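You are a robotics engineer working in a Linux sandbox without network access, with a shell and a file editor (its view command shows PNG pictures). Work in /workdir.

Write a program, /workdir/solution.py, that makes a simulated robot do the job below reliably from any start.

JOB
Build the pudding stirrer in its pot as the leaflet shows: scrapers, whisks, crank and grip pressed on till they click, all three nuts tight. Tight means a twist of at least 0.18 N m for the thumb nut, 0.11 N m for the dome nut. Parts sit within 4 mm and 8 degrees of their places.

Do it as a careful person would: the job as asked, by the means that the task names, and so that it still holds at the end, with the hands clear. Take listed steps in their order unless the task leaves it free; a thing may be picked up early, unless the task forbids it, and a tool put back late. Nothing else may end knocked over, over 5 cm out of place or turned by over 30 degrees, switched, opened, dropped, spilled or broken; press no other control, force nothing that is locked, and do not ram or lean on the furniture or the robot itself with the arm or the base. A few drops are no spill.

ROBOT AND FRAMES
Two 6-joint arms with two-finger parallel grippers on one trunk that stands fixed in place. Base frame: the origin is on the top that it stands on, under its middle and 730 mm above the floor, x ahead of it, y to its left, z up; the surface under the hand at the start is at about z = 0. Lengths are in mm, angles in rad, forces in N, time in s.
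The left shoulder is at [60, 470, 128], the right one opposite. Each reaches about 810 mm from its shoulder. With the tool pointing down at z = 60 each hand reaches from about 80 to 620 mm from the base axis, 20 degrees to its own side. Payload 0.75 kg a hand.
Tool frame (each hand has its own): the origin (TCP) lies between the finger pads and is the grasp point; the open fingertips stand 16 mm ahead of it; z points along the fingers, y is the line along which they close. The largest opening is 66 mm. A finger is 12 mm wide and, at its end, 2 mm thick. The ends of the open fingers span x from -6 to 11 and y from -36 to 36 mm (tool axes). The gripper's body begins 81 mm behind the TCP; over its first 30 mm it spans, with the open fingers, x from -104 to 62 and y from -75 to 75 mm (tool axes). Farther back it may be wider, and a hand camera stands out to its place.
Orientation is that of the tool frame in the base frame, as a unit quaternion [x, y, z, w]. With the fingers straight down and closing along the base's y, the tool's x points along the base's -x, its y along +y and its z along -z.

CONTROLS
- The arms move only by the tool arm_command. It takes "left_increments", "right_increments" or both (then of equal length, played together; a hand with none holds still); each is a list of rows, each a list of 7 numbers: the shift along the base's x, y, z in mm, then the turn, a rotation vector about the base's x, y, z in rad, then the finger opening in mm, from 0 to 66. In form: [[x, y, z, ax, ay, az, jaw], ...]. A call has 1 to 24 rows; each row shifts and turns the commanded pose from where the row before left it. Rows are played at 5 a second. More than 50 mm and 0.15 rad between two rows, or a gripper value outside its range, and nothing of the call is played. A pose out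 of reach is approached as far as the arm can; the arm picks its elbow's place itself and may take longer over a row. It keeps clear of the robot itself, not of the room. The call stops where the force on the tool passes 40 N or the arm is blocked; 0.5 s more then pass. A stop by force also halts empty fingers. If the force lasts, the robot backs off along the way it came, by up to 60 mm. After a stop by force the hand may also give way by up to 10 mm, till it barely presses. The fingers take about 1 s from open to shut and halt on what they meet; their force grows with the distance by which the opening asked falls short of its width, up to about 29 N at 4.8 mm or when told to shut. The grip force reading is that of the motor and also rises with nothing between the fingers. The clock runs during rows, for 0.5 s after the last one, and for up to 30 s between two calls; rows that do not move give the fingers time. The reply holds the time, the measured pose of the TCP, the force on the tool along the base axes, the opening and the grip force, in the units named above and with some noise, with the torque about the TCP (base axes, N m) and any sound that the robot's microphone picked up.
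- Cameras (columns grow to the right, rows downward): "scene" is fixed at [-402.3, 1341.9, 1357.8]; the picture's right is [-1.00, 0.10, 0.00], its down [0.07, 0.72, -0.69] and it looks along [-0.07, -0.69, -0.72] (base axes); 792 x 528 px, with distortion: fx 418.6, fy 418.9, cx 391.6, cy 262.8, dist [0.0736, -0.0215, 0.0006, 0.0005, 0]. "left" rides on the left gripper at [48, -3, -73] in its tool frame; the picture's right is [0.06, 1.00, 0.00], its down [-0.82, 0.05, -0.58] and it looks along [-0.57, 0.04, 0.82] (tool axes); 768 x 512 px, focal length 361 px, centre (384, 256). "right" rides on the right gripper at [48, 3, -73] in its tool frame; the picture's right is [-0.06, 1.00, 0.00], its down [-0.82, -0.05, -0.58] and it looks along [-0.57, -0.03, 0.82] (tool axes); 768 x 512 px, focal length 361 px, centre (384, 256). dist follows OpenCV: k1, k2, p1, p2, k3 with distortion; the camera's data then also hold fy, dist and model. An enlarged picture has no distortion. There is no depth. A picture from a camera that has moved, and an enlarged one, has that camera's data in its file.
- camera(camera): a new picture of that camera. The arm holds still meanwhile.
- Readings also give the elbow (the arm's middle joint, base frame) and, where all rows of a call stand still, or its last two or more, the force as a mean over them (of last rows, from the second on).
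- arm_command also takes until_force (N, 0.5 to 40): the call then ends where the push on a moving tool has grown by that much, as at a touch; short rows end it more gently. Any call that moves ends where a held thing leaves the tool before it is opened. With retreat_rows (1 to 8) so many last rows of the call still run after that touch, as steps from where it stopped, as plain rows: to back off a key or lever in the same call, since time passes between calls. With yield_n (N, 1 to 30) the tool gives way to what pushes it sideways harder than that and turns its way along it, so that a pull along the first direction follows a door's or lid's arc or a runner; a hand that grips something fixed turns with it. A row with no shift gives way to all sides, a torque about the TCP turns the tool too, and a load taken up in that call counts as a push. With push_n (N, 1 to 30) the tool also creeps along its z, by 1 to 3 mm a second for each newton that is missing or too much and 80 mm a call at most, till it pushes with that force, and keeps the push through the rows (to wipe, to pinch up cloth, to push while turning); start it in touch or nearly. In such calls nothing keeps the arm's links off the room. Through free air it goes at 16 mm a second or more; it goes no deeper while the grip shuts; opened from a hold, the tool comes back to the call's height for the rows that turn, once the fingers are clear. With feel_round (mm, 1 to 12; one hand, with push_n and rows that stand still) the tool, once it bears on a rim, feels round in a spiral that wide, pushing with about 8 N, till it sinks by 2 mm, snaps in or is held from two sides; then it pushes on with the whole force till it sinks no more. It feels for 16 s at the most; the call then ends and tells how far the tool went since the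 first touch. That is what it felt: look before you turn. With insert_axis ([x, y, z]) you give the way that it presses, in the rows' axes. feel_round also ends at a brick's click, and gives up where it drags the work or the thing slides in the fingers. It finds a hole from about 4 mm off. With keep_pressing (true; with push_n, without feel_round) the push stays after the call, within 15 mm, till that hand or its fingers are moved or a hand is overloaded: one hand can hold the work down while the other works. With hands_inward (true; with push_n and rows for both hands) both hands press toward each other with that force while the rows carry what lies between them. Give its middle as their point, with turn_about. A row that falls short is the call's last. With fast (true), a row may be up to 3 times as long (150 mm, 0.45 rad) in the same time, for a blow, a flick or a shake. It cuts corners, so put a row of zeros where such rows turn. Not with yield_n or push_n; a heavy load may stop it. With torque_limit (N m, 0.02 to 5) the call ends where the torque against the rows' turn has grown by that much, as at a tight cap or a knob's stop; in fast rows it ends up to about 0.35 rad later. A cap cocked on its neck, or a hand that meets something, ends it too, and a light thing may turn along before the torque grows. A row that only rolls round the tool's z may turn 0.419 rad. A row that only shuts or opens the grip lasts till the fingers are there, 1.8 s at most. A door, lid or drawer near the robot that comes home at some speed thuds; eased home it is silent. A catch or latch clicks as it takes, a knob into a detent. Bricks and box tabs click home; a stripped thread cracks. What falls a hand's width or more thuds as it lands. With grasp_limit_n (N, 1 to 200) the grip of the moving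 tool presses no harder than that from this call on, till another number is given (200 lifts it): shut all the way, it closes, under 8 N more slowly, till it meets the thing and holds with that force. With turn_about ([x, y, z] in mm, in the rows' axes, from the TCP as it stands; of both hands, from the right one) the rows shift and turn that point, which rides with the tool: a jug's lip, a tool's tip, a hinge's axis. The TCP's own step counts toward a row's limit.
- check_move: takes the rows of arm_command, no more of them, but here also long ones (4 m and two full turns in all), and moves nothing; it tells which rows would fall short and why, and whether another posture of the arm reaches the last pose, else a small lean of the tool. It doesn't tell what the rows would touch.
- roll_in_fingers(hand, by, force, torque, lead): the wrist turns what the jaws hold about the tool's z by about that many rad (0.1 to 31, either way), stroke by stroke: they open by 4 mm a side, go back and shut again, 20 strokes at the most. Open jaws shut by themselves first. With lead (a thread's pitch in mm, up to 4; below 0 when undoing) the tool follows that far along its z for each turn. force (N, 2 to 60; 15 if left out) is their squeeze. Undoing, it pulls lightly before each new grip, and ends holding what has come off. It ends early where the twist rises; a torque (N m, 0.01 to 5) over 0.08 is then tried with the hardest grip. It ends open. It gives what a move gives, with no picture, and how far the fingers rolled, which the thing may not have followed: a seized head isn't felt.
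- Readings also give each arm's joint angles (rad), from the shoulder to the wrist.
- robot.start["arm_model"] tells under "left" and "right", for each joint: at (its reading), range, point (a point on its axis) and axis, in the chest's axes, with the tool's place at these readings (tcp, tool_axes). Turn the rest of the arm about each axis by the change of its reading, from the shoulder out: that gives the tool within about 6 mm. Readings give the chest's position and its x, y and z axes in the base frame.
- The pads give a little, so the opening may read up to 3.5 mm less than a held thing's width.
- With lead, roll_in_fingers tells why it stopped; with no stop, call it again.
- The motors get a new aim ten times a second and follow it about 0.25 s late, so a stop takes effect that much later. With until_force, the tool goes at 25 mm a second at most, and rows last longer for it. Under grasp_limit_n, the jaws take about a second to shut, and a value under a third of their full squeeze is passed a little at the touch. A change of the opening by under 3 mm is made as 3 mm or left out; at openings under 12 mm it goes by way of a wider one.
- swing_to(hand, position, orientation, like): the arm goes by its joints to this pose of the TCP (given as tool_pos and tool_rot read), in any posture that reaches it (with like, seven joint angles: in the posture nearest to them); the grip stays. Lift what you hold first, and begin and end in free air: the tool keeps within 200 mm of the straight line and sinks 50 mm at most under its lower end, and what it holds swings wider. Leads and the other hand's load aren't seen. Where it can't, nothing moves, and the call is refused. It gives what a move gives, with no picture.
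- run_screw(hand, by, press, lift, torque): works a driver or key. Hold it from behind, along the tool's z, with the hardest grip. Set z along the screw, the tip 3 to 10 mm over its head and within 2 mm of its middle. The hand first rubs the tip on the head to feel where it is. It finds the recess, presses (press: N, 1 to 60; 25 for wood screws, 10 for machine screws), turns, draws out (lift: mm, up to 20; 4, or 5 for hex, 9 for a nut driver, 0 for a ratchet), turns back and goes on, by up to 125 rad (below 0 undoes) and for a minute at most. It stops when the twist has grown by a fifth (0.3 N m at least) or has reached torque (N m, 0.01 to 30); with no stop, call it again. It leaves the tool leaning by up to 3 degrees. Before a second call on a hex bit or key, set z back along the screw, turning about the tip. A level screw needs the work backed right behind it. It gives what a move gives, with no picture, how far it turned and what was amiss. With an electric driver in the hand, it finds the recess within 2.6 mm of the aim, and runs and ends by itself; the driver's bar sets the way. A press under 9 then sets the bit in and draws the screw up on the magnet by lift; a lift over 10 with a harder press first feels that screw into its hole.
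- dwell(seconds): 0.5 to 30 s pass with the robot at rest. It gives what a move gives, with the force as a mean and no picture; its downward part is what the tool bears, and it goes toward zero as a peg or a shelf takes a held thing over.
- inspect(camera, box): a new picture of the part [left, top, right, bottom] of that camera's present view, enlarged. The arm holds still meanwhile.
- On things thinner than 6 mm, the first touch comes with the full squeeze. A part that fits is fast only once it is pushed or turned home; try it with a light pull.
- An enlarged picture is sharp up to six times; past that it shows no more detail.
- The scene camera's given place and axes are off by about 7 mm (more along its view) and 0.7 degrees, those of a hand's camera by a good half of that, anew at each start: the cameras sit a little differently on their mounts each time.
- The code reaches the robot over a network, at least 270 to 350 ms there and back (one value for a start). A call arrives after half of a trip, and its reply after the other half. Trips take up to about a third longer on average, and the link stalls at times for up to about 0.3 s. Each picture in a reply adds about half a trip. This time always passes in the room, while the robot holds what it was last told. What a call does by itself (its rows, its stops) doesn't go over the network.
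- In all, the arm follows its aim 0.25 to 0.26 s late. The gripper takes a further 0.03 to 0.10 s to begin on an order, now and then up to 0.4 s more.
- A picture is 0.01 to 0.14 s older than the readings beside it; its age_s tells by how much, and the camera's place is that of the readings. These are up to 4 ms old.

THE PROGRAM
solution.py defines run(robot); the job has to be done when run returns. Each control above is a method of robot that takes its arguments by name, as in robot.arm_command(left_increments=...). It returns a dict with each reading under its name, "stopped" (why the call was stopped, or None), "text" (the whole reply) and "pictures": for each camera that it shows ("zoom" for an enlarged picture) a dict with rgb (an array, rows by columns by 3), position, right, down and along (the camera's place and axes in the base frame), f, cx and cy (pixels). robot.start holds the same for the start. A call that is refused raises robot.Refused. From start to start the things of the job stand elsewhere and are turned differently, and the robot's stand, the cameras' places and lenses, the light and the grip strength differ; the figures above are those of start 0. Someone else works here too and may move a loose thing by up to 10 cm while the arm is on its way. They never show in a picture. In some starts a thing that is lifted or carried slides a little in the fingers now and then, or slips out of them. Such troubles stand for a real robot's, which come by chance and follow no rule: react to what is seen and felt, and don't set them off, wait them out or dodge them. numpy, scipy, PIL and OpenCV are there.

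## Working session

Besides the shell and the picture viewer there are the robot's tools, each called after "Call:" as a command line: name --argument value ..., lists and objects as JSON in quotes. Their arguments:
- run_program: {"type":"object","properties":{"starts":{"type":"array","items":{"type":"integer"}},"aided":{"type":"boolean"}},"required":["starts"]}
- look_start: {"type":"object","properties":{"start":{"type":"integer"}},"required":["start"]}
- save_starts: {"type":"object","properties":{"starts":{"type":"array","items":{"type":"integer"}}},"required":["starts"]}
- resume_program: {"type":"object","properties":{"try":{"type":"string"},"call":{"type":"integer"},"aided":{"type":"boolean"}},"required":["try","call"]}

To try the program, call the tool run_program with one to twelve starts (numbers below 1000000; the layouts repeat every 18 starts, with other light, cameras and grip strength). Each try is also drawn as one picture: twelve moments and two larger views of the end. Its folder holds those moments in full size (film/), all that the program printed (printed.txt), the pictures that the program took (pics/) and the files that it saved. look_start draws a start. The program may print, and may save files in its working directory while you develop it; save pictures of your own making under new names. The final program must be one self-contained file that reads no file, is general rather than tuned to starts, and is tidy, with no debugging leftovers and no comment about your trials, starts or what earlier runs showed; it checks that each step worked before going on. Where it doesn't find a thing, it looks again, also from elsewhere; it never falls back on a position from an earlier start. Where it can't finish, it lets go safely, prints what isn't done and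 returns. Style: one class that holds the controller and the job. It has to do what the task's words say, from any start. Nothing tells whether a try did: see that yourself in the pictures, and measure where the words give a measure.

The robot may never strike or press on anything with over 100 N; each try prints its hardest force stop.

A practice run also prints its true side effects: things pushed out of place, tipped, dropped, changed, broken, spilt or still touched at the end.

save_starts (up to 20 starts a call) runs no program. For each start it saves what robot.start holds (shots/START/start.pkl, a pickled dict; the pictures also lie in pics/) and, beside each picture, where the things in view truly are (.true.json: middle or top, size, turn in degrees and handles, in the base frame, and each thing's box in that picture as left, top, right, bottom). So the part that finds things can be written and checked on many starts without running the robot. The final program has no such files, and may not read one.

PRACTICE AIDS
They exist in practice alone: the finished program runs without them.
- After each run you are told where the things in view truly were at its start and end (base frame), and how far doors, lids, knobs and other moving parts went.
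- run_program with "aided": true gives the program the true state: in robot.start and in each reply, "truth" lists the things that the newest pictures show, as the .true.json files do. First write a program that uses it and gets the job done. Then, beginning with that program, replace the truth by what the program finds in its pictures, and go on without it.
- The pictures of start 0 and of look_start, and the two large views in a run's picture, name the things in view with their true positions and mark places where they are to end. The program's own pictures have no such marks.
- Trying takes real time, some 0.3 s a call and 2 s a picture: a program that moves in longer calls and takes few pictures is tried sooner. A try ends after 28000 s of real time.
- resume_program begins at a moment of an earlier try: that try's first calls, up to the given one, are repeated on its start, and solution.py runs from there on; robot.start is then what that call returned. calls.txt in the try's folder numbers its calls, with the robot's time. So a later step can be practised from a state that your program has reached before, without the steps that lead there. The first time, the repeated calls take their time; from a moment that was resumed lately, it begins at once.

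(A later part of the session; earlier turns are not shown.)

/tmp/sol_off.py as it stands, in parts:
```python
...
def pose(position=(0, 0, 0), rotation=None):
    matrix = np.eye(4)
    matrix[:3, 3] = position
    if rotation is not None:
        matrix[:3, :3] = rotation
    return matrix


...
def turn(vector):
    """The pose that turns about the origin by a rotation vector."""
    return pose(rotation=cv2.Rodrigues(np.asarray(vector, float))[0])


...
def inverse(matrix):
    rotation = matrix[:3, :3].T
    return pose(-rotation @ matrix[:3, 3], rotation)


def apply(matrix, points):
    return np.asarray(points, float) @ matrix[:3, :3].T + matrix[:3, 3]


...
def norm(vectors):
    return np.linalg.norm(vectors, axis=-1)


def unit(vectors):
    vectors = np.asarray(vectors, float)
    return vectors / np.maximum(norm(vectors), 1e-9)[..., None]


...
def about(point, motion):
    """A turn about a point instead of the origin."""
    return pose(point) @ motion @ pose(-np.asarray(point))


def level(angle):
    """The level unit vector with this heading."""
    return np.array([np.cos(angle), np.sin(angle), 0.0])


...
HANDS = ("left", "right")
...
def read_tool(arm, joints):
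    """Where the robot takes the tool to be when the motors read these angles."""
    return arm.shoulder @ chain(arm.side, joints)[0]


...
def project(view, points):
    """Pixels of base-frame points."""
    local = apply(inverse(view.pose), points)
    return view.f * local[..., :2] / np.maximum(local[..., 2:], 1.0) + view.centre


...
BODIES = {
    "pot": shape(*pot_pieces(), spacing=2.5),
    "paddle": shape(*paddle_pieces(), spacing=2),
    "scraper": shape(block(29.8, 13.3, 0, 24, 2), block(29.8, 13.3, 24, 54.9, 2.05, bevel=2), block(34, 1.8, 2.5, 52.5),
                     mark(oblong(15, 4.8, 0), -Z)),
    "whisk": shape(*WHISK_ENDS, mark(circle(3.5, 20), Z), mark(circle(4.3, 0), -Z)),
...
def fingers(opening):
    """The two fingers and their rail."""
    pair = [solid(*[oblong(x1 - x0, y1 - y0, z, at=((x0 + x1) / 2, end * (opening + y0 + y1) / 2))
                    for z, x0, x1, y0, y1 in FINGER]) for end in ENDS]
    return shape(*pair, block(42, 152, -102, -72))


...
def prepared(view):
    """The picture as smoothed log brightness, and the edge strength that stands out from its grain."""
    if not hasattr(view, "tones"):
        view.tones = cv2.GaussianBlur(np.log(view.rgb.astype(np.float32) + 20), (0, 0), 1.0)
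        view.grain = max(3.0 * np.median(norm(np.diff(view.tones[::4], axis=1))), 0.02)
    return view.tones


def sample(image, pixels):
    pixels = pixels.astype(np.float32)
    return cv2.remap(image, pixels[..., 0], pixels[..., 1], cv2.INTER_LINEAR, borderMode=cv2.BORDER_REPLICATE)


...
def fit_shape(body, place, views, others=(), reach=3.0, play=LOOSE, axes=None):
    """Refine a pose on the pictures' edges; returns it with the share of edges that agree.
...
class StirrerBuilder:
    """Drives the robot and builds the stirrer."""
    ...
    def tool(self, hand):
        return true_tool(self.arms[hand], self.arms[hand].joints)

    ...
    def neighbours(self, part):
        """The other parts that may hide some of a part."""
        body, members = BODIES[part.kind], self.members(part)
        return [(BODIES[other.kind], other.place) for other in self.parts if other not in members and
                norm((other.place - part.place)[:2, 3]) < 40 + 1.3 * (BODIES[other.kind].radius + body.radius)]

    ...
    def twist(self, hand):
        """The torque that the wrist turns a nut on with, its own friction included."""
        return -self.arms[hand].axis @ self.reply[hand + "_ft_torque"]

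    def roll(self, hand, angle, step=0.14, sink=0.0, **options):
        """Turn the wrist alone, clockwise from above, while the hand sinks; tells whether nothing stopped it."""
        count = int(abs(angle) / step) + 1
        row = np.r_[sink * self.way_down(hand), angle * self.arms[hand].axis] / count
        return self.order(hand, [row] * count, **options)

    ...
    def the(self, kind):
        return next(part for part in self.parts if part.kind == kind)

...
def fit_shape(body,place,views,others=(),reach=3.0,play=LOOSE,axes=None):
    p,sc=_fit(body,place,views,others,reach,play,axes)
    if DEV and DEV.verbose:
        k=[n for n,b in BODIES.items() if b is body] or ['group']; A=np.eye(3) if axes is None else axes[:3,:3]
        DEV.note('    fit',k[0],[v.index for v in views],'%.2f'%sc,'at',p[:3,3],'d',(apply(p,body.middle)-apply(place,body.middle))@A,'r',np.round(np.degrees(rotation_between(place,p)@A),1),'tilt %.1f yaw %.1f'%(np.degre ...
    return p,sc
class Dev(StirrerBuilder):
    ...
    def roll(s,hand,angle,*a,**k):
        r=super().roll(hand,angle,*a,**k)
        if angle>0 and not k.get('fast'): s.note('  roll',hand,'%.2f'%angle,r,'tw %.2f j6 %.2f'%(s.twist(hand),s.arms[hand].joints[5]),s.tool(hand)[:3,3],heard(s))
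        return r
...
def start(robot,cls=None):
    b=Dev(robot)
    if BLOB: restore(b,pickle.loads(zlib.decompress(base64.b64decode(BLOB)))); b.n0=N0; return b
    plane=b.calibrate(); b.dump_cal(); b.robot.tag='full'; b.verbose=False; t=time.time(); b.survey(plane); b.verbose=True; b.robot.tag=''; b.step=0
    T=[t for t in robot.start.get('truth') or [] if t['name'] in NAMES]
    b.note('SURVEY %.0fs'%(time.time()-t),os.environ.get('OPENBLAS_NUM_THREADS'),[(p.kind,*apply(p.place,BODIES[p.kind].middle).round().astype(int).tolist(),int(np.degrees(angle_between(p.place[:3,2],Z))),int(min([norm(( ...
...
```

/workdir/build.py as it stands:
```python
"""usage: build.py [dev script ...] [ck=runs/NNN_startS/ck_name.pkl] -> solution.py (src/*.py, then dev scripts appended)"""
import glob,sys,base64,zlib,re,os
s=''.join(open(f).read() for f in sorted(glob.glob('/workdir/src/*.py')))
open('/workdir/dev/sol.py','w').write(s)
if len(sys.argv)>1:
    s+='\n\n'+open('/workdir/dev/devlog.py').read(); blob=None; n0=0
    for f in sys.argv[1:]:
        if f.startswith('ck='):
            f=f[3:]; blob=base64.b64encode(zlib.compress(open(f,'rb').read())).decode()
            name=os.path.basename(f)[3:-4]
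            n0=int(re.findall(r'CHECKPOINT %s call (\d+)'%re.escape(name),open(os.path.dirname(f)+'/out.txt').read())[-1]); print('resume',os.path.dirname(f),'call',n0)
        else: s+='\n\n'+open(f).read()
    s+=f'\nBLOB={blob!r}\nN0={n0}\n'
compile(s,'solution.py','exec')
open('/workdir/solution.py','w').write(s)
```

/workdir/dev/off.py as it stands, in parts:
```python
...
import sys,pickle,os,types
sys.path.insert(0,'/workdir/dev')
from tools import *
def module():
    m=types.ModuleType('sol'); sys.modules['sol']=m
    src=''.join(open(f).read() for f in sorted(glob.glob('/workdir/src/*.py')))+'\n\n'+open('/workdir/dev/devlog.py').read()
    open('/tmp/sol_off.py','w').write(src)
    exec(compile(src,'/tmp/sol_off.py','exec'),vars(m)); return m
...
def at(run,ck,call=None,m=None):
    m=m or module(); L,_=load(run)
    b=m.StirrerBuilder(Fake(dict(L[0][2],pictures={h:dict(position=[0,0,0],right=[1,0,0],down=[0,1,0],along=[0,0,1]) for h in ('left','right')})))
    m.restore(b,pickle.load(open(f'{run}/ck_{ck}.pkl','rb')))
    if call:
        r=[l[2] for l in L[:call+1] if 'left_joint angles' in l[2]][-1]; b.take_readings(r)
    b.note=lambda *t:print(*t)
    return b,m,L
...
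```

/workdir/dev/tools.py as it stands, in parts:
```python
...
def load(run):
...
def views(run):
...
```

```bash
cd /workdir && cat >> dev/off.py <<'E'
def pviews(m,run):
    V={}
    for v in views(run):
        v.fingers=[(m.fingers(w),T) for w,T in v.grips]; V[v.index]=v
    return V
import re
def fits(run,kind,n=3):
    """(call, view indices, score, position, tilt, yaw) of logged fits"""
    out={}
    for l in open(run+'/out.txt'):
        g=re.match(r'\[(\d+) \d+s\]\s+fit %s \[([\d, ]+)\] (\S+) at \[([^\]]+)\].* tilt (\S+) yaw (\S+)'%kind,l)
        if g and len(g[2].split(','))==n:
            k=tuple(map(int,g[2].split(','))); e=(int(g[1]),k,float(g[3]),np.array(g[4].split(),float),float(g[5]),float(g[6]))
            if k not in out or e[2]>out[k][2]: out[k]=e
    return list(out.values())
E
cat > /tmp/flip.py <<'E'
import sys,time; sys.path.insert(0,'/workdir/dev')
from off import *
m=module(); body=m.BODIES['scraper']
def slot(place,V):
    out=[]
    for v in V:
        if m.unit(place[:3,3]-v.pose[:3,3])@place[:3,2]>0.2:
            t=lambda P:m.sample(m.prepared(v),m.project(v,m.apply(place,P))[None])[0,:,0].mean()
            out.append(round(float(t([(-11,0,0),(11,0,0),(10,2,0),(-10,-2,0)])-t([(-4,0,0),(0,0,0),(4,0,0)])),2))
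    return out
for run in sys.argv[1:]:
    V=pviews(m,run)
    for call,k,sc,p,tilt,yaw in fits(run,'scraper'):
        if p[2]>25: continue
        vs=[V[i] for i in k]
        G=[m.pose(p)@m.turn(np.radians(yaw)*m.Z)@m.turn(np.radians(tilt*s)*m.X) for s in (1,-1)]
        place=max((m.fit_shape(body,g,vs,(),2.0) for g in G),key=lambda f:f[1])[0]; mid=m.apply(place,body.middle)
        res=[]; t=time.time()
        for flip in (np.eye(4),m.about(body.middle,m.turn(np.pi*m.Y))):
            F=[m.fit_shape(body,place@flip@m.about(body.middle,m.turn(r)),vs,(),3.5,m.RESTING) for r in ([0,0,0],[0,0,.4],[0,0,-.4],[.25,0,0],[-.25,0,0])]
            f=max(F,key=lambda f:f[1]); res.append((round(F[0][1],2),round(f[1],2),slot(f[0],vs)))
        print(run[5:],call,sc,int(tilt),str(res).replace('np.float64',''),'%.1fs'%(time.time()-t),flush=True)
    del V
E
(OPENBLAS_NUM_THREADS=1 python3 /tmp/flip.py runs/039_start{2,5,6,7} > /tmp/f1.txt &  OPENBLAS_NUM_THREADS=1 python3 /tmp/flip.py runs/039_start{8,9,10,11} runs/038_start{0,1,3} > /tmp/f2.txt; wait); cat /tmp/f1.txt /tmp/f2.txt
```

```text
039_start2 109 0.78 80 [((0.77), (0.81), []), ((0.63), (0.63), [0.0])] 0.4s
039_start2 200 0.7 89 [((0.7), (0.7), [0.48]), ((0.42), (0.52), [])] 0.4s
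039_start2 252 0.77 90 [((0.77), (0.77), [0.14]), ((0.6), (0.6), [0.03])] 0.4s
039_start2 305 0.66 0 [((0.66), (0.67), []), ((0.55), (0.56), [-0.01, -0.01, -0.01])] 0.4s
039_start5 265 0.72 90 [((0.72), (0.73), [0.23]), ((0.49), (0.53), [-0.0])] 0.4s
039_start5 366 0.75 89 [((0.75), (0.75), [0.5, 0.51]), ((0.55), (0.55), [])] 0.4s
039_start5 419 0.76 89 [((0.76), (0.76), [0.5]), ((0.56), (0.63), [])] 0.4s
039_start6 111 0.64 89 [((0.63), (0.64), [0.26]), ((0.47), (0.48), [-0.0])] 0.4s
039_start6 121 0.31 90 [((0.26), (0.32), []), ((0.31), (0.31), [-0.12])] 0.4s
039_start6 133 0.57 89 [((0.57), (0.57), [0.2]), ((0.45), (0.45), [0.0])] 0.3s
039_start6 148 0.6 89 [((0.6), (0.6), []), ((0.48), (0.48), [-0.02])] 0.3s
039_start6 252 0.42 89 [((0.37), (0.42), []), ((0.43), (0.6), [0.41])] 0.3s
039_start6 318 0.58 0 [((0.58), (0.59), []), ((0.68), (0.68), [0.67, 1.73, 1.1])] 0.3s
039_start6 389 0.53 0 [((0.53), (0.53), []), ((0.65), (0.65), [1.93, 1.42, 1.01])] 0.3s
039_start7 192 0.79 90 [((0.79), (0.79), [0.92]), ((0.43), (0.5), [-0.02])] 0.4s
039_start7 250 0.84 89 [((0.84), (0.84), [0.58]), ((0.41), (0.41), [-0.04])] 0.3s
039_start7 273 0.83 89 [((0.83), (0.84), [0.69]), ((0.41), (0.44), [-0.04])] 0.3s
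039_start7 300 0.84 89 [((0.84), (0.84), [0.69]), ((0.59), (0.59), [])] 0.3s
039_start7 324 0.87 89 [((0.87), (0.87), [0.69]), ((0.61), (0.61), [])] 0.3s
039_start7 346 0.87 89 [((0.87), (0.87), [0.62]), ((0.57), (0.59), [])] 0.4s
039_start8 234 0.5 89 [((0.5), (0.5), [0.37]), ((0.35), (0.38), [-0.0])] 0.4s
039_start8 270 0.64 0 [((0.61), (0.64), []), ((0.55), (0.55), [0.0, -0.0, 0.0])] 0.3s
039_start8 321 0.58 90 [((0.57), (0.57), [0.41, 0.38]), ((0.47), (0.47), [])] 0.4s
039_start8 341 0.59 90 [((0.59), (0.6), [0.34, 0.39]), ((0.46), (0.46), [])] 0.4s
039_start8 361 0.48 90 [((0.48), (0.48), [0.39]), ((0.4), (0.42), [])] 0.4s
039_start8 380 0.51 90 [((0.5), (0.51), [0.4]), ((0.41), (0.45), [])] 0.4s
039_start8 399 0.49 91 [((0.49), (0.49), [0.37]), ((0.4), (0.41), [])] 0.4s
039_start9 180 0.64 90 [((0.64), (0.64), [0.61]), ((0.53), (0.53), [])] 0.4s
039_start9 214 0.78 0 [((0.78), (0.79), []), ((0.63), (0.63), [0.0, -0.01, 0.0])] 0.4s
039_start9 233 0.79 0 [((0.79), (0.8), []), ((0.64), (0.64), [0.01, -0.02, 0.01])] 0.4s
039_start9 277 0.61 91 [((0.61), (0.61), [0.01]), ((0.59), (0.6), [])] 0.4s
039_start9 322 0.75 89 [((0.75), (0.75), [0.47]), ((0.54), (0.55), [0.06])] 0.3s
039_start10 192 0.78 89 [((0.78), (0.78), []), ((0.58), (0.6), [0.02, 0.02])] 0.4s
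039_start10 255 0.71 78 [((0.71), (0.71), []), ((0.55), (0.55), [-0.02])] 0.4s
039_start11 196 0.83 100 [((0.83), (0.83), [0.52]), ((0.68), (0.68), [])] 0.3s
039_start11 251 0.74 80 [((0.74), (0.74), [0.3]), ((0.5), (0.57), [])] 0.3s
039_start11 272 0.75 81 [((0.75), (0.75), [0.29]), ((0.52), (0.55), [])] 0.4s
039_start11 279 0.74 80 [((0.74), (0.75), [0.33]), ((0.59), (0.6), [0.01])] 0.4s
038_start0 323 0.73 89 [((0.72), (0.73), [0.18]), ((0.56), (0.56), [0.01])] 0.4s
038_start0 383 0.71 89 [((0.7), (0.71), []), ((0.54), (0.57), [0.01, -0.0])] 0.3s
038_start0 419 0.7 0 [((0.7), (0.7), []), ((0.56), (0.56), [0.0, -0.0, -0.01])] 0.3s
038_start1 208 0.61 89 [((0.7), (0.7), []), ((0.55), (0.55), [0.04])] 0.3s
038_start1 269 0.7 89 [((0.7), (0.7), []), ((0.5), (0.51), [0.01])] 0.3s
038_start1 306 0.69 0 [((0.69), (0.69), []), ((0.56), (0.57), [-0.0, -0.01, 0.0])] 0.3s
038_start3 207 0.74 104 [((0.68), (0.74), [0.69]), ((0.51), (0.52), [-0.04])] 0.3s
038_start3 261 0.73 90 [((0.72), (0.73), [0.46, 0.46]), ((0.55), (0.55), [-0.0])] 0.3s
```

```bash
cd /workdir && cat > /tmp/held.py <<'E'
import sys,time; sys.path.insert(0,'/workdir/dev')
from off import *
m=module(); STILL=(0.1,0.1,0.1,.002,.002,.002)
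for run in sys.argv[1:]:
  V=pviews(m,run)
  for ck,kind in (('s2','scraper'),('s3','scraper'),('s4','whisk'),('s5','whisk')):
    if not os.path.exists(f'{run}/ck_{ck}.pkl'): continue
    b,_,L=at(run,ck,m=m); body=m.BODIES[kind]; part=[p for p in b.parts if p.kind==kind and not p.base][0]
    n0=int(re.findall(r'CHECKPOINT %s call (\d+)'%ck,open(run+'/out.txt').read())[0]); n1=int((re.findall(r'CHECKPOINT s%d call (\d+)'%(int(ck[1])+1),open(run+'/out.txt').read())+[9999])[0])
    F=[f for f in fits(run,kind,1) if n0<f[0]<n1 and np.linalg.norm(f[3][:2]-b.the('pot').place[:2,3])<75]
    hold=None
    for call,k,sc,p,tilt,yaw in F:
        v=V[k[0]]; part.place=m.pose(p); others=b.neighbours(part)
        if p[2]>60:
            G=[m.pose(p)@m.turn(np.radians(tilt)*m.level(a))@m.turn(np.radians(yaw)*m.Z) for a in np.arange(8)*np.pi/4]
            pl,s=max((m.fit_shape(body,g,[v],others,1.5,m.HELD,v.tool) for g in G),key=lambda f:f[1]); hold=m.inverse(v.tool)@pl
            print(run[5:],kind,call,'high %.2f'%s,end=' | ')
        elif hold is not None:
            a=m.fit_shape(body,v.tool@hold,[v],others,0.6,STILL,v.tool); c=m.fit_shape(body,v.tool@hold,[v],others,2.5,m.HELD,v.tool)
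            print('still %.2f free %.2f'%(a[1],c[1]),(m.inverse(v.tool)@c[0]-hold)[:3,3].round(1),end=' | ')
    print(flush=True)
E
(OPENBLAS_NUM_THREADS=1 python3 /tmp/held.py runs/039_start{2,5,7,8,9} > /tmp/f1.txt &  OPENBLAS_NUM_THREADS=1 python3 /tmp/held.py runs/039_start{10,11} runs/038_start{0,1,3} > /tmp/f2.txt; wait); cat /tmp/f1.txt /tmp/f2.txt | grep . | cut -c1-260
```

```text
039_start2 scraper 224 high 0.75 | still 0.69 free 0.65 [ 0.5  0.2 -0.3] | 
039_start2 scraper 275 high 0.79 | still 0.69 free 0.52 [ 3.4  0.7 -1.3] | still 0.69 free 0.65 [0.1 0.1 0.2] | still 0.65 free 0.66 [ 0.1  0.  -0.1] | 039_start2 scraper 316 high 0.76 | still 0.66 free 0.51 [ 2.9 -0.8 -0.9] | still 0.64 free 0.69 [0.2 0.1 0.1
039_start2 whisk 464 high 0.77 | still 0.73 free 0.73 [-0. -0. -0.] | 
039_start2 whisk 511 high 0.71 | still 0.67 free 0.67 [-0.1 -0.   0.2] | 
039_start5 scraper 390 high 0.79 | still 0.66 free 0.57 [ 2.7 -0.1 -0.3] | still 0.70 free 0.61 [ 2.6 -0.2 -0.2] | still 0.71 free 0.58 [ 3.7 -0.5 -0.6] | 
039_start5 scraper 444 high 0.65 | still 0.67 free 0.68 [-0.1  0.1  0.3] | 
039_start5 whisk 498 high 0.55 | still 0.49 free 0.53 [-0.1  0.6 -0.5] | 
039_start5 whisk 539 high 0.69 | still 0.69 free 0.70 [ 0.2  0.  -0. ] | 
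039_start7 scraper 217 high 0.79 | still 0.75 free 0.80 [-0.1 -0.3  0. ] | 
039_start8 scraper 285 high 0.79 | still 0.72 free 0.76 [-0.6  0.4  0.2] | 
039_start9 scraper 245 high 0.85 | still 0.77 free 0.73 [ 0.8 -0.2 -0.3] | 
039_start9 scraper 347 high 0.81 | still 0.74 free 0.73 [ 0. -0. -0.] | 
039_start9 whisk 409 high 0.75 | still 0.77 free 0.76 [0.1 0.1 0. ] | 
039_start9 whisk 449 high 0.69 | still 0.69 free 0.71 [-0.2 -0.2  0.4] | 
039_start10 scraper 218 high 0.75 | still 0.62 free 0.64 [-0.1  0.1  0. ] | 
039_start10 scraper 284 high 0.63 | still 0.63 free 0.64 [-0.1 -0.1 -0. ] | 
039_start10 whisk 357 high 0.60 | still 0.56 free 0.56 [-0.  -0.  -0.1] | 
039_start10 whisk 415 high 0.60 | still 0.64 free 0.64 [ 0.1  0.1 -0. ] | 
039_start11 scraper 220 high 0.79 | still 0.80 free 0.81 [-0.3  0.1  0. ] | 
039_start11 scraper 305 high 0.67 | still 0.71 free 0.74 [0.2 0.8 0.2] | 
039_start11 whisk 355 high 0.76 | still 0.72 free 0.72 [ 0.  -0.1 -0.1] | 
039_start11 whisk 400 high 0.77 | still 0.79 free 0.79 [-0.1 -0.  -0.1] | 
038_start0 scraper 350 high 0.78 | still 0.71 free 0.73 [-0.2  0.2  0.2] | 
038_start0 scraper 434 high 0.83 | still 0.77 free 0.76 [-0.1 -0.   0. ] | 
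038_start0 whisk 489 high 0.69 | still 0.68 free 0.72 [ 0.   0.5 -0.3] | 
038_start0 whisk 537 high 0.68 | still 0.71 free 0.71 [0. 0. 0.] | 
038_start1 scraper 238 high 0.73 | still 0.73 free 0.79 [-0.1 -0.3 -0.3] | 
038_start1 scraper 318 high 0.81 | still 0.75 free 0.76 [-0.1 -0.2  0.3] | 
038_start1 whisk 380 high 0.74 | still 0.77 free 0.77 [0.  0.1 0.1] | 
038_start1 whisk 423 high 0.69 | still 0.73 free 0.75 [-0.2  0.   0.1] | 
038_start3 scraper 231 high 0.79 | still 0.77 free 0.78 [-0.2  0.   0.1] | 
038_start3 scraper 289 high 0.74 | still 0.69 free 0.71 [ 0.1 -0.1 -0.3] | 
038_start3 whisk 352 high 0.67 | still 0.62 free 0.62 [-0.1 -0.2  0.2] | 
038_start3 whisk 388 high 0.65 | still 0.71 free 0.71 [-0.1  0.1  0.1] | 
```

```bash
cd /workdir && cat > /tmp/tw.py <<'E'
import sys,re; sys.path.insert(0,'/workdir/dev')
from tools import *
for run in sys.argv[1:]:
    L,_=load(run)
    for l in open(run+'/out.txt'):
        g=re.match(r'\[(\d+) \d+s\]\s+pull_tight (\w+) (\w+)',l)
        if g:
            n=int(g[1]); h=g[2]; i=n-1
            while L[i][0]=='arm_command' and len(L[i][1].get(h+'_increments',[]))==1 and 0.02<np.linalg.norm(L[i][1][h+'_increments'][0][3:6])<0.04: i-=1
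            tw=lambda k:L[k][2][h+'_ft_torque'][2]
            print(run[5:],g[3],l.split('->')[1].strip(),' '.join('%.2f'%tw(k) for k in range(i,n)),'| back',tw(n),'| open',tw(n+1))
E
python3 /tmp/tw.py runs/039_start{2,9,10,11} runs/038_start{0,1,3}
```

```text
039_start2 thumb False 0.04 0.18 0.23 0.22 0.22 0.21 0.25 0.34 0.33 | back -0.19 | open -0.03
039_start2 thumb False -0.01 0.14 0.10 0.12 0.18 0.22 0.35 0.35 | back -0.26 | open -0.03
039_start2 thumb False 0.00 0.16 0.10 0.09 0.16 0.18 0.25 0.36 0.35 | back -0.26 | open -0.01
039_start2 thumb True -0.01 0.20 0.13 0.17 0.08 0.16 0.23 0.29 0.31 0.44 | back -0.21 | open -0.01
039_start2 thumb True 0.00 0.19 0.23 0.14 0.32 0.29 0.21 0.31 0.25 0.29 0.29 0.41 0.37 | back -0.19 | open -0.01
039_start2 dome True -0.04 0.12 0.15 0.20 0.15 0.20 0.21 0.23 0.27 0.24 | back -0.14 | open -0.02
039_start9 thumb True 0.00 0.15 0.16 0.18 0.20 0.18 0.27 0.25 0.27 0.25 0.35 0.35 | back -0.26 | open -0.03
039_start9 thumb False -0.02 0.13 0.15 0.25 0.25 0.22 0.32 0.34 | back -0.09 | open -0.01
039_start9 thumb False -0.06 0.15 0.33 0.33 | back -0.28 | open -0.05
039_start9 thumb False -0.01 0.16 0.32 0.36 | back -0.28 | open -0.06
039_start9 thumb True -0.01 0.27 0.30 0.33 0.38 | back -0.26 | open -0.01
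039_start9 dome True 0.02 0.17 0.19 0.18 0.22 0.23 0.23 0.23 0.22 0.26 0.29 | back -0.09 | open 0.0
039_start10 thumb False 0.03 0.06 0.07 0.08 0.08 0.12 0.07 0.09 0.10 0.05 0.08 0.11 0.08 0.05 0.10 0.11 0.09 0.08 0.03 0.08 0.08 0.12 0.12 0.09 0.13 0.08 0.12 0.10 0.06 0.13 0.08 | back -0.02 | open 0.01
039_start10 thumb False -0.04 0.10 0.13 0.15 0.16 0.18 0.20 0.20 0.24 0.33 0.24 0.35 | back -0.17 | open -0.03
039_start10 thumb True 0.01 0.25 0.27 0.21 0.20 0.19 0.19 0.13 0.10 0.23 0.25 0.36 0.39 | back -0.24 | open -0.05
039_start10 thumb True -0.03 0.17 0.10 0.12 0.14 0.16 0.12 0.22 0.21 0.20 0.26 0.24 0.31 0.26 0.36 0.36 | back -0.3 | open -0.05
039_start10 dome True 0.00 0.20 0.20 0.24 0.24 | back -0.17 | open 0.05
039_start11 thumb True 0.00 0.23 0.27 0.26 0.24 0.29 0.32 0.35 | back -0.19 | open -0.02
039_start11 thumb True 0.01 0.22 0.15 0.19 0.24 0.25 0.30 0.34 0.39 | back -0.29 | open -0.03
039_start11 dome True -0.02 0.15 0.16 0.12 0.19 0.15 0.19 0.23 0.22 0.19 0.22 0.22 0.22 0.22 0.20 0.25 0.25 0.21 0.32 | back -0.06 | open 0.04
038_start0 thumb True 0.03 0.13 0.19 0.23 0.17 0.28 0.21 0.31 0.30 0.32 | back -0.16 | open 0.02
038_start0 thumb True 0.02 0.17 0.21 0.24 0.25 0.21 0.22 0.20 0.21 0.20 0.14 0.12 0.19 0.29 0.33 0.35 | back -0.32 | open 0.0
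038_start0 dome True -0.03 0.13 0.17 0.15 0.14 0.20 0.19 0.26 0.24 | back -0.19 | open 0.03
038_start1 thumb True 0.00 0.18 0.20 0.18 0.24 0.21 0.28 0.27 0.34 0.33 | back -0.1 | open 0.04
038_start1 thumb True 0.02 0.03 0.00 0.01 0.07 -0.01 0.09 0.01 0.10 0.11 0.11 0.10 0.05 0.13 0.11 0.18 0.16 0.13 0.18 0.25 0.23 0.27 0.28 0.29 0.36 0.35 | back -0.21 | open -0.03
038_start1 dome True 0.02 0.14 0.21 0.28 0.23 0.26 | back -0.15 | open 0.0
038_start3 thumb True 0.01 0.15 0.21 0.17 0.17 0.25 0.25 0.30 0.35 0.36 | back -0.18 | open 0.0
038_start3 thumb True -0.01 0.09 0.06 0.10 0.15 0.08 0.15 0.16 0.13 0.22 0.21 0.20 0.28 0.35 0.34 | back -0.28 | open 0.01
038_start3 dome True 0.00 0.16 0.16 0.19 0.16 0.25 0.25 | back -0.14 | open -0.01
```

```bash
cd /workdir && cat > /tmp/tw2.py <<'E'
import sys,re; sys.path.insert(0,'/workdir/dev')
from tools import *
for run in sys.argv[1:]:
    L,_=load(run)
    for l in open(run+'/out.txt'):
        g=re.match(r'\[(\d+) \d+s\]\s+pull_tight (\w+) (\w+)',l)
        if g:
            n=int(g[1]); h=g[2]; i=n-1
            while L[i][0]=='arm_command' and len(L[i][1].get(h+'_increments',[]))==1 and 0.02<np.linalg.norm(L[i][1][h+'_increments'][0][3:6])<0.04: i-=1
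            tw=lambda k:L[k][2][h+'_ft_torque'][2]
            def yaw(k):
                T=[t for t in L[k][2].get('truth') or [] if g[3] in t['name']]; p=np.array(L[k][2][h+'_tool_pos'])
                if not T: return None
                t=min(T,key=lambda t:np.linalg.norm(t['centre']-p)); P=[t['yaw'] for t in L[k][2]['truth'] if t['name']==('stirring pot' if g[3]=='thumb' else 'stirrer crank')]
                return '%d/%s'%(t['yaw'],int(P[0]) if P else '')
            print(run[5:],g[3],l.split('->')[1].strip(),' '.join('%.2f(%s)'%(tw(k),yaw(k)) for k in range(i,n+2)))
E
python3 /tmp/tw2.py runs/039_start{9,11} | cut -c1-420
```

```text
039_start9 thumb True 0.00(-120/-92) 0.15(-120/-92) 0.16(-120/-92) 0.18(-121/-92) 0.20(-122/-92) 0.18(-123/-92) 0.27(-125/-92) 0.25(-126/-92) 0.27(-127/-92) 0.25(-128/-91) 0.35(-130/-91) 0.35(-131/-91) -0.26(-131/-91) -0.03(-131/-91)
039_start9 thumb False -0.02(-154/-92) 0.13(-155/-92) 0.15(-157/-92) 0.25(-158/-92) 0.25(-159/-92) 0.22(-161/-92) 0.32(-163/-92) 0.34(-164/-92) -0.09(-164/-92) -0.01(-164/-92)
039_start9 thumb False -0.06(-163/-92) 0.15(-163/-92) 0.33(-163/-92) 0.33(-165/-92) -0.28(-163/-92) -0.05(-163/-92)
039_start9 thumb False -0.01(-163/-92) 0.16(-163/-92) 0.32(-164/-92) 0.36(-165/-92) -0.28(-164/-92) -0.06(-164/-92)
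039_start9 thumb True -0.01(-162/-92) 0.27(-162/-92) 0.30(-163/-92) 0.33(-165/-92) 0.38(-166/-92) -0.26(-166/-92) -0.01(-166/-92)
039_start9 dome True 0.02(162/-91) 0.17(162/-91) 0.19(160/-92) 0.18(159/-92) 0.22(157/-93) 0.23(155/-93) 0.23(154/-93) 0.23(152/-93) 0.22(150/-93) 0.26(148/-94) 0.29(147/-94) -0.09(150/-91) 0.00(150/-91)
039_start11 thumb True 0.00(-117/-86) 0.23(-118/-86) 0.27(-119/-86) 0.26(-121/-86) 0.24(-122/-86) 0.29(-124/-86) 0.32(-125/-86) 0.35(-127/-86) -0.19(-127/-86) -0.02(-127/-86)
039_start11 thumb True 0.01(172/-89) 0.22(172/-89) 0.15(170/-89) 0.19(169/-89) 0.24(167/-89) 0.25(165/-89) 0.30(164/-89) 0.34(163/-89) 0.39(161/-89) -0.29(161/-89) -0.03(161/-89)
039_start11 dome True -0.02(-133/-98) 0.15(-134/-98) 0.16(-136/-99) 0.12(-137/-99) 0.19(-139/-99) 0.15(-141/-99) 0.19(-142/-99) 0.23(-144/-100) 0.22(-145/-100) 0.19(-147/-102) 0.22(-149/-102) 0.22(-149/-103) 0.22(-149/-103) 0.22(-149/-103) 0.20(-151/-103) 0.25(-152/-103) 0.25(-153/-103) 0.21(-155/-104) 0.32(-156/-104) -0.06(-153/-101) 0.04(-152/-101)
```

```bash
cd /workdir && grep -n "pull_tight" runs/039_start11/out.txt runs/039_start9/out.txt | cut -c1-120; cat > dev/twist.py <<'E'
def run(robot):
    b=start(robot); hand=min(HANDS,key=lambda h:abs(b.arms[h].width-25)); a=b.arms[hand]
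    a.axis=read_tool(a,a.joints)[:3,2]; a.lead=np.zeros(6); a.jaw=0; a.held=None
    def show():
        T=b.reply.get('truth') or []; p=np.array(b.reply[hand+'_tool_pos'])
        t=min([t for t in T if 'nut' in t['name']],key=lambda t:norm(t['centre']-p)); P=[t['yaw'] for t in T if t['name']==('stirring pot' if 'thumb' in t['name'] else 'stirrer crank')]
        return '%.2f(%d/%d)%s'%(b.twist(hand),t['yaw'],P[0] if P else 999,[l for l in b.reply['text'].splitlines() if l.startswith('heard')] or '')
    for ang,n in ((0.03,30),(-0.03,45),(0.03,30)):
        out=[]
        for k in range(n):
            StirrerBuilder.roll(b,hand,ang); out.append(show())
        print(ang,' '.join(out))
E
python3 build.py dev/twist.py ck=runs/039_start11/ck_s9.pkl
```

```text
runs/039_start11/out.txt:267:[676 1534s]   pull_tight left thumb nut 0.18 -> True  
runs/039_start11/out.txt:331:[836 1916s]   pull_tight right thumb nut 0.18 -> True  
runs/039_start11/out.txt:475:[1169 2636s]   pull_tight left dome nut 0.11 -> True  
runs/039_start9/out.txt:271:[716 1577s]   pull_tight left thumb nut 0.18 -> True  
runs/039_start9/out.txt:333:[878 1998s]   pull_tight right thumb nut 0.18 -> False  
runs/039_start9/out.txt:344:[900 2029s]   pull_tight right thumb nut 0.18 -> False  
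runs/039_start9/out.txt:355:[918 2051s]   pull_tight right thumb nut 0.18 -> False  
runs/039_start9/out.txt:367:[937 2075s]   pull_tight right thumb nut 0.18 -> True  
runs/039_start9/out.txt:506:[1271 2789s]   pull_tight left dome nut 0.11 -> True  
resume runs/039_start11 call 678
```

Call:
resume_program --try "039_start11" --call 675 --aided true

```text
start 11: the program crashed; ended at 1579 s after 42 calls; force stops 1, the hardest at 40 N; side effects: st nut0 is still touched; picture: runs/040_start11/film.png
truly, at the start (base frame, mm): stirring pot middle [365.0, -85.0, 52.0], turned -90.0 degrees; stirrer paddle middle [435.0, 190.0, 71.0], turned -45.0 degrees; half lid middle [409.0, -374.0, 22.0], turned 1.0 degrees; half lid middle [364.0, -560.0, 20.0], turned 62.0 degrees; wooden bridge middle [353.0, -290.0, 24.0], turned 1.0 degrees; shaft bush middle [218.0, -562.0, 15.0], turned 17.0 degrees; pot scraper middle [183.0, 329.0, 12.0], turned -99.0 degrees; whisk cage middle [330.0, 210.0, 41.0], turned -90.0 degrees; thumb nut middle [330.0, 130.0, 17.0], turned -90.0 degrees; pot scraper middle [334.0, 359.0, 13.0], turned -33.0 degrees; whisk cage middle [265.0, 140.0, 27.0], turned 44.0 degrees; thumb nut middle [187.0, 46.0, 7.0], turned -89.0 degrees; stirrer crank middle [284.0, -389.0, 27.0], turned -89.0 degrees; dome nut middle [186.0, -317.0, 10.0], turned -153.0 degrees; wooden grip middle [217.0, -483.0, 22.0], turned 7.0 degrees; paddle board middle [365.0, 210.0, 5.0], turned -90.0 degrees
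truly, at the end (base frame, mm): stirring pot middle [188.0, 8.0, 52.0], turned -82.0 degrees; stirrer paddle middle [186.0, 6.0, 66.0], turned -85.0 degrees; half lid middle [409.0, -374.0, 22.0], turned 1.0 degrees; half lid middle [364.0, -560.0, 20.0], turned 62.0 degrees; wooden bridge middle [187.0, 7.0, 86.0], turned 98.0 degrees; shaft bush middle [186.0, 7.0, 92.0], turned -166.0 degrees; pot scraper middle [191.0, -53.0, 38.0], turned 96.0 degrees; whisk cage middle [140.0, 2.0, 41.0], turned -34.0 degrees; thumb nut middle [173.0, 111.0, 99.0], turned -132.0 degrees; pot scraper middle [180.0, 66.0, 38.0], turned 95.0 degrees; whisk cage middle [232.0, 10.0, 41.0], turned -13.0 degrees; thumb nut middle [131.0, -251.0, 7.0], turned -162.0 degrees; stirrer crank middle [284.0, -389.0, 27.0], turned -89.0 degrees; dome nut middle [186.0, -317.0, 10.0], turned -153.0 degrees; wooden grip middle [217.0, -483.0, 22.0], turned 7.0 degrees; paddle board middle [364.0, 216.0, 5.0], turned -92.0 degrees
0.03 0.39(-128/-89) 0.43(-130/-89) 0.44(-131/-89) 0.48(-133/-89) 0.50(-134/-89) 0.45(-134/-89) 0.45(-134/-89) 0.44(-134/-89) 0.43(-135/-89) 0.41(-135/-89) 0.37(-135/-89) 0.24(-135/-89) 0.33(-135/-89) 0.22(-135/-89) 0.19(-134/-89) 0.22(-134/-89) 0.18(-134/-89) 0.29(-134/-89) 0.31(-134/-89) 0.35(-134/-89) 0.42(-135/-89) 0.43(-135/-89) 0.45(-135/-89) 0.50(-135/-89) 0.58(-136/-89) 0.52(-136/-89) 0.48(-136/-89) 0.46(-136/-89) 0.18(-136/-89) 0.25(-136/-89)
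Traceback (most recent call last):
  File "solution.py", line 2195, in run
    StirrerBuilder.roll(b,hand,ang); out.append(show())
    ~~~~~~~~~~~~~~~~~~~^^^^^^^^^^^^
  File "solution.py", line 1789, in roll
    return self.order(hand, [row] * count, **options)
           ~~~~~~~~~~^^^^^^^^^^^^^^^^^^^^^^^^^^^^^^^^
  File "solution.py", line 996, in order
    raise Trouble(stopped)
<run_path>.Trouble: stopped in row 1 (left hand): the held thing left the tool; the commanded pose is now the measured one
```

```bash
cd /workdir && python3 - <<'E'
p='dev/twist.py'; s=open(p).read()
s=s.replace("StirrerBuilder.roll(b,hand,ang); out.append(show())","""try: StirrerBuilder.roll(b,hand,ang)
            except Trouble as t: out.append(str(t)[25:60])
            out.append(show())""").replace("((0.03,30),(-0.03,45),(0.03,30))","((-0.03,40),(0.03,75))")
open(p,'w').write(s)
E
python3 build.py dev/twist.py ck=runs/039_start11/ck_s13.pkl
```

```text
resume runs/039_start11 call 1006
```

Call:
resume_program --try "039_start11" --call 1168 --aided true

```text
start 11: the program ran to its end; ended at 2764 s after 115 calls; force stops 0; side effects: st top is still touched; picture: runs/041_start11/film.png
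truly, at the start (base frame, mm): stirring pot middle [365.0, -85.0, 52.0], turned -90.0 degrees; stirrer paddle middle [435.0, 190.0, 71.0], turned -45.0 degrees; half lid middle [409.0, -374.0, 22.0], turned 1.0 degrees; half lid middle [364.0, -560.0, 20.0], turned 62.0 degrees; wooden bridge middle [353.0, -290.0, 24.0], turned 1.0 degrees; shaft bush middle [218.0, -562.0, 15.0], turned 17.0 degrees; pot scraper middle [183.0, 329.0, 12.0], turned -99.0 degrees; whisk cage middle [330.0, 210.0, 41.0], turned -90.0 degrees; thumb nut middle [330.0, 130.0, 17.0], turned -90.0 degrees; pot scraper middle [334.0, 359.0, 13.0], turned -33.0 degrees; whisk cage middle [265.0, 140.0, 27.0], turned 44.0 degrees; thumb nut middle [187.0, 46.0, 7.0], turned -89.0 degrees; stirrer crank middle [284.0, -389.0, 27.0], turned -89.0 degrees; dome nut middle [186.0, -317.0, 10.0], turned -153.0 degrees; wooden grip middle [217.0, -483.0, 22.0], turned 7.0 degrees; paddle board middle [365.0, 210.0, 5.0], turned -90.0 degrees
truly, at the end (base frame, mm): stirring pot middle [192.0, -2.0, 52.0], turned -89.0 degrees; stirrer paddle middle [190.0, -2.0, 66.0], turned -103.0 degrees; half lid middle [138.0, -4.0, 86.0], turned 93.0 degrees; half lid middle [243.0, 2.0, 86.0], turned -87.0 degrees; wooden bridge middle [191.0, -2.0, 86.0], turned 91.0 degrees; shaft bush middle [191.0, -3.0, 92.0], turned -165.0 degrees; thumb nut middle [189.0, 102.0, 99.0], turned -129.0 degrees; pot scraper middle [204.0, 56.0, 38.0], turned 77.0 degrees; whisk cage middle [235.0, -13.0, 41.0], turned -32.0 degrees; thumb nut middle [194.0, -106.0, 99.0], turned 163.0 degrees; stirrer crank middle [183.0, -30.0, 119.0], turned -104.0 degrees; dome nut middle [190.0, -2.0, 127.0], turned -155.0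 degrees; wooden grip middle [217.0, -483.0, 22.0], turned 7.0 degrees; paddle board middle [365.0, 212.0, 5.0], turned -90.0 degrees; bridge board middle [354.0, -390.0, 9.0], turned -89.0 degrees; stirrer leaflet middle [637.0, -85.0, 133.0], turned -90.0 degrees
-0.03 0.00(162/-104) -0.21(162/-104) -0.27(162/-104) -0.40(162/-104) -0.53(162/-104) -0.50(162/-104) -0.58(162/-104) -0.59(162/-104) -0.60(162/-104) -0.57(162/-103) -0.64(162/-103) -0.66(162/-103) -0.65(162/-103) -0.72(162/-103) -0.75(162/-103) -0.75(162/-103) -0.90(162/-103) -1.15(162/-103) -1.22(162/-103) -1.31(162/-104) -1.32(162/-104) -1.21(162/-104) -1.20(162/-104) -1.17(162/-104) -1.08(162/-104) -0.99(163/-104) -0.91(163/-104) -0.83(163/-104) -0.89(163/-103) -0.60(163/-103) -0.59(163/-103) -0.55(163/-103) -0.54(163/-103) -0.51(163/-103) -0.53(163/-103) -0.51(163/-102) -0.49(163/-102) -0.47(163/-102) -0.51(163/-102) -0.41(163/-102)
0.03 -0.32(163/-101) -0.34(163/-101) -0.33(163/-101) -0.28(163/-101) -0.21(163/-101) -0.19(163/-101) -0.19(163/-101) -0.24(163/-101) -0.28(163/-101) -0.14(163/-101) -0.21(163/-101) -0.18(163/-101) -0.21(163/-101) -0.19(163/-101) -0.16(163/-101) -0.17(163/-101) -0.16(163/-101) -0.07(163/-101) -0.10(163/-101) -0.16(163/-101) -0.12(163/-101) -0.08(163/-101) -0.04(163/-101) 0.01(163/-101) 0.06(163/-101) 0.13(163/-101) 0.09(163/-101) 0.15(163/-101) 0.11(163/-101) 0.18(163/-101) 0.18(-153/-101) 0.17(-153/-101) 0.14(-153/-101) 0.15(-153/-101) 0.16(-153/-101) 0.17(-153/-101) 0.12(-153/-101) 0.09(-153/-102) 0.12(-153/-102) 0.15(-153/-102) 0.14(-153/-102) 0.14(-153/-102) and): the held thing left the tool; -0.02(163/-104) 0.05(163/-104) 0.01(163/-104) 0.03(163/-104) 0.01(163/-104) 0.02(163/-104) 0.03(163/-104) 0.03(163/-104) 0.05(163/-104) -0.04(163/-104) 0.04(163/-104) 0.04(163/-104) 0.02(163/-104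) 0.03(163/-104) 0.04(163/-104) 0.06(163/-104) 0.03(163/-104) 0.01(163/-104) 0.05(163/-104) 0.02(163/-104) -0.01(163/-104) 0.03(163/-104) 0.03(163/-104) 0.03(163/-104) 0.07(163/-104) 0.02(163/-104) 0.07(163/-104) 0.01(163/-104) 0.04(163/-104) -0.05(163/-104) 0.02(163/-104) 0.02(163/-104) 0.00(163/-104)
```

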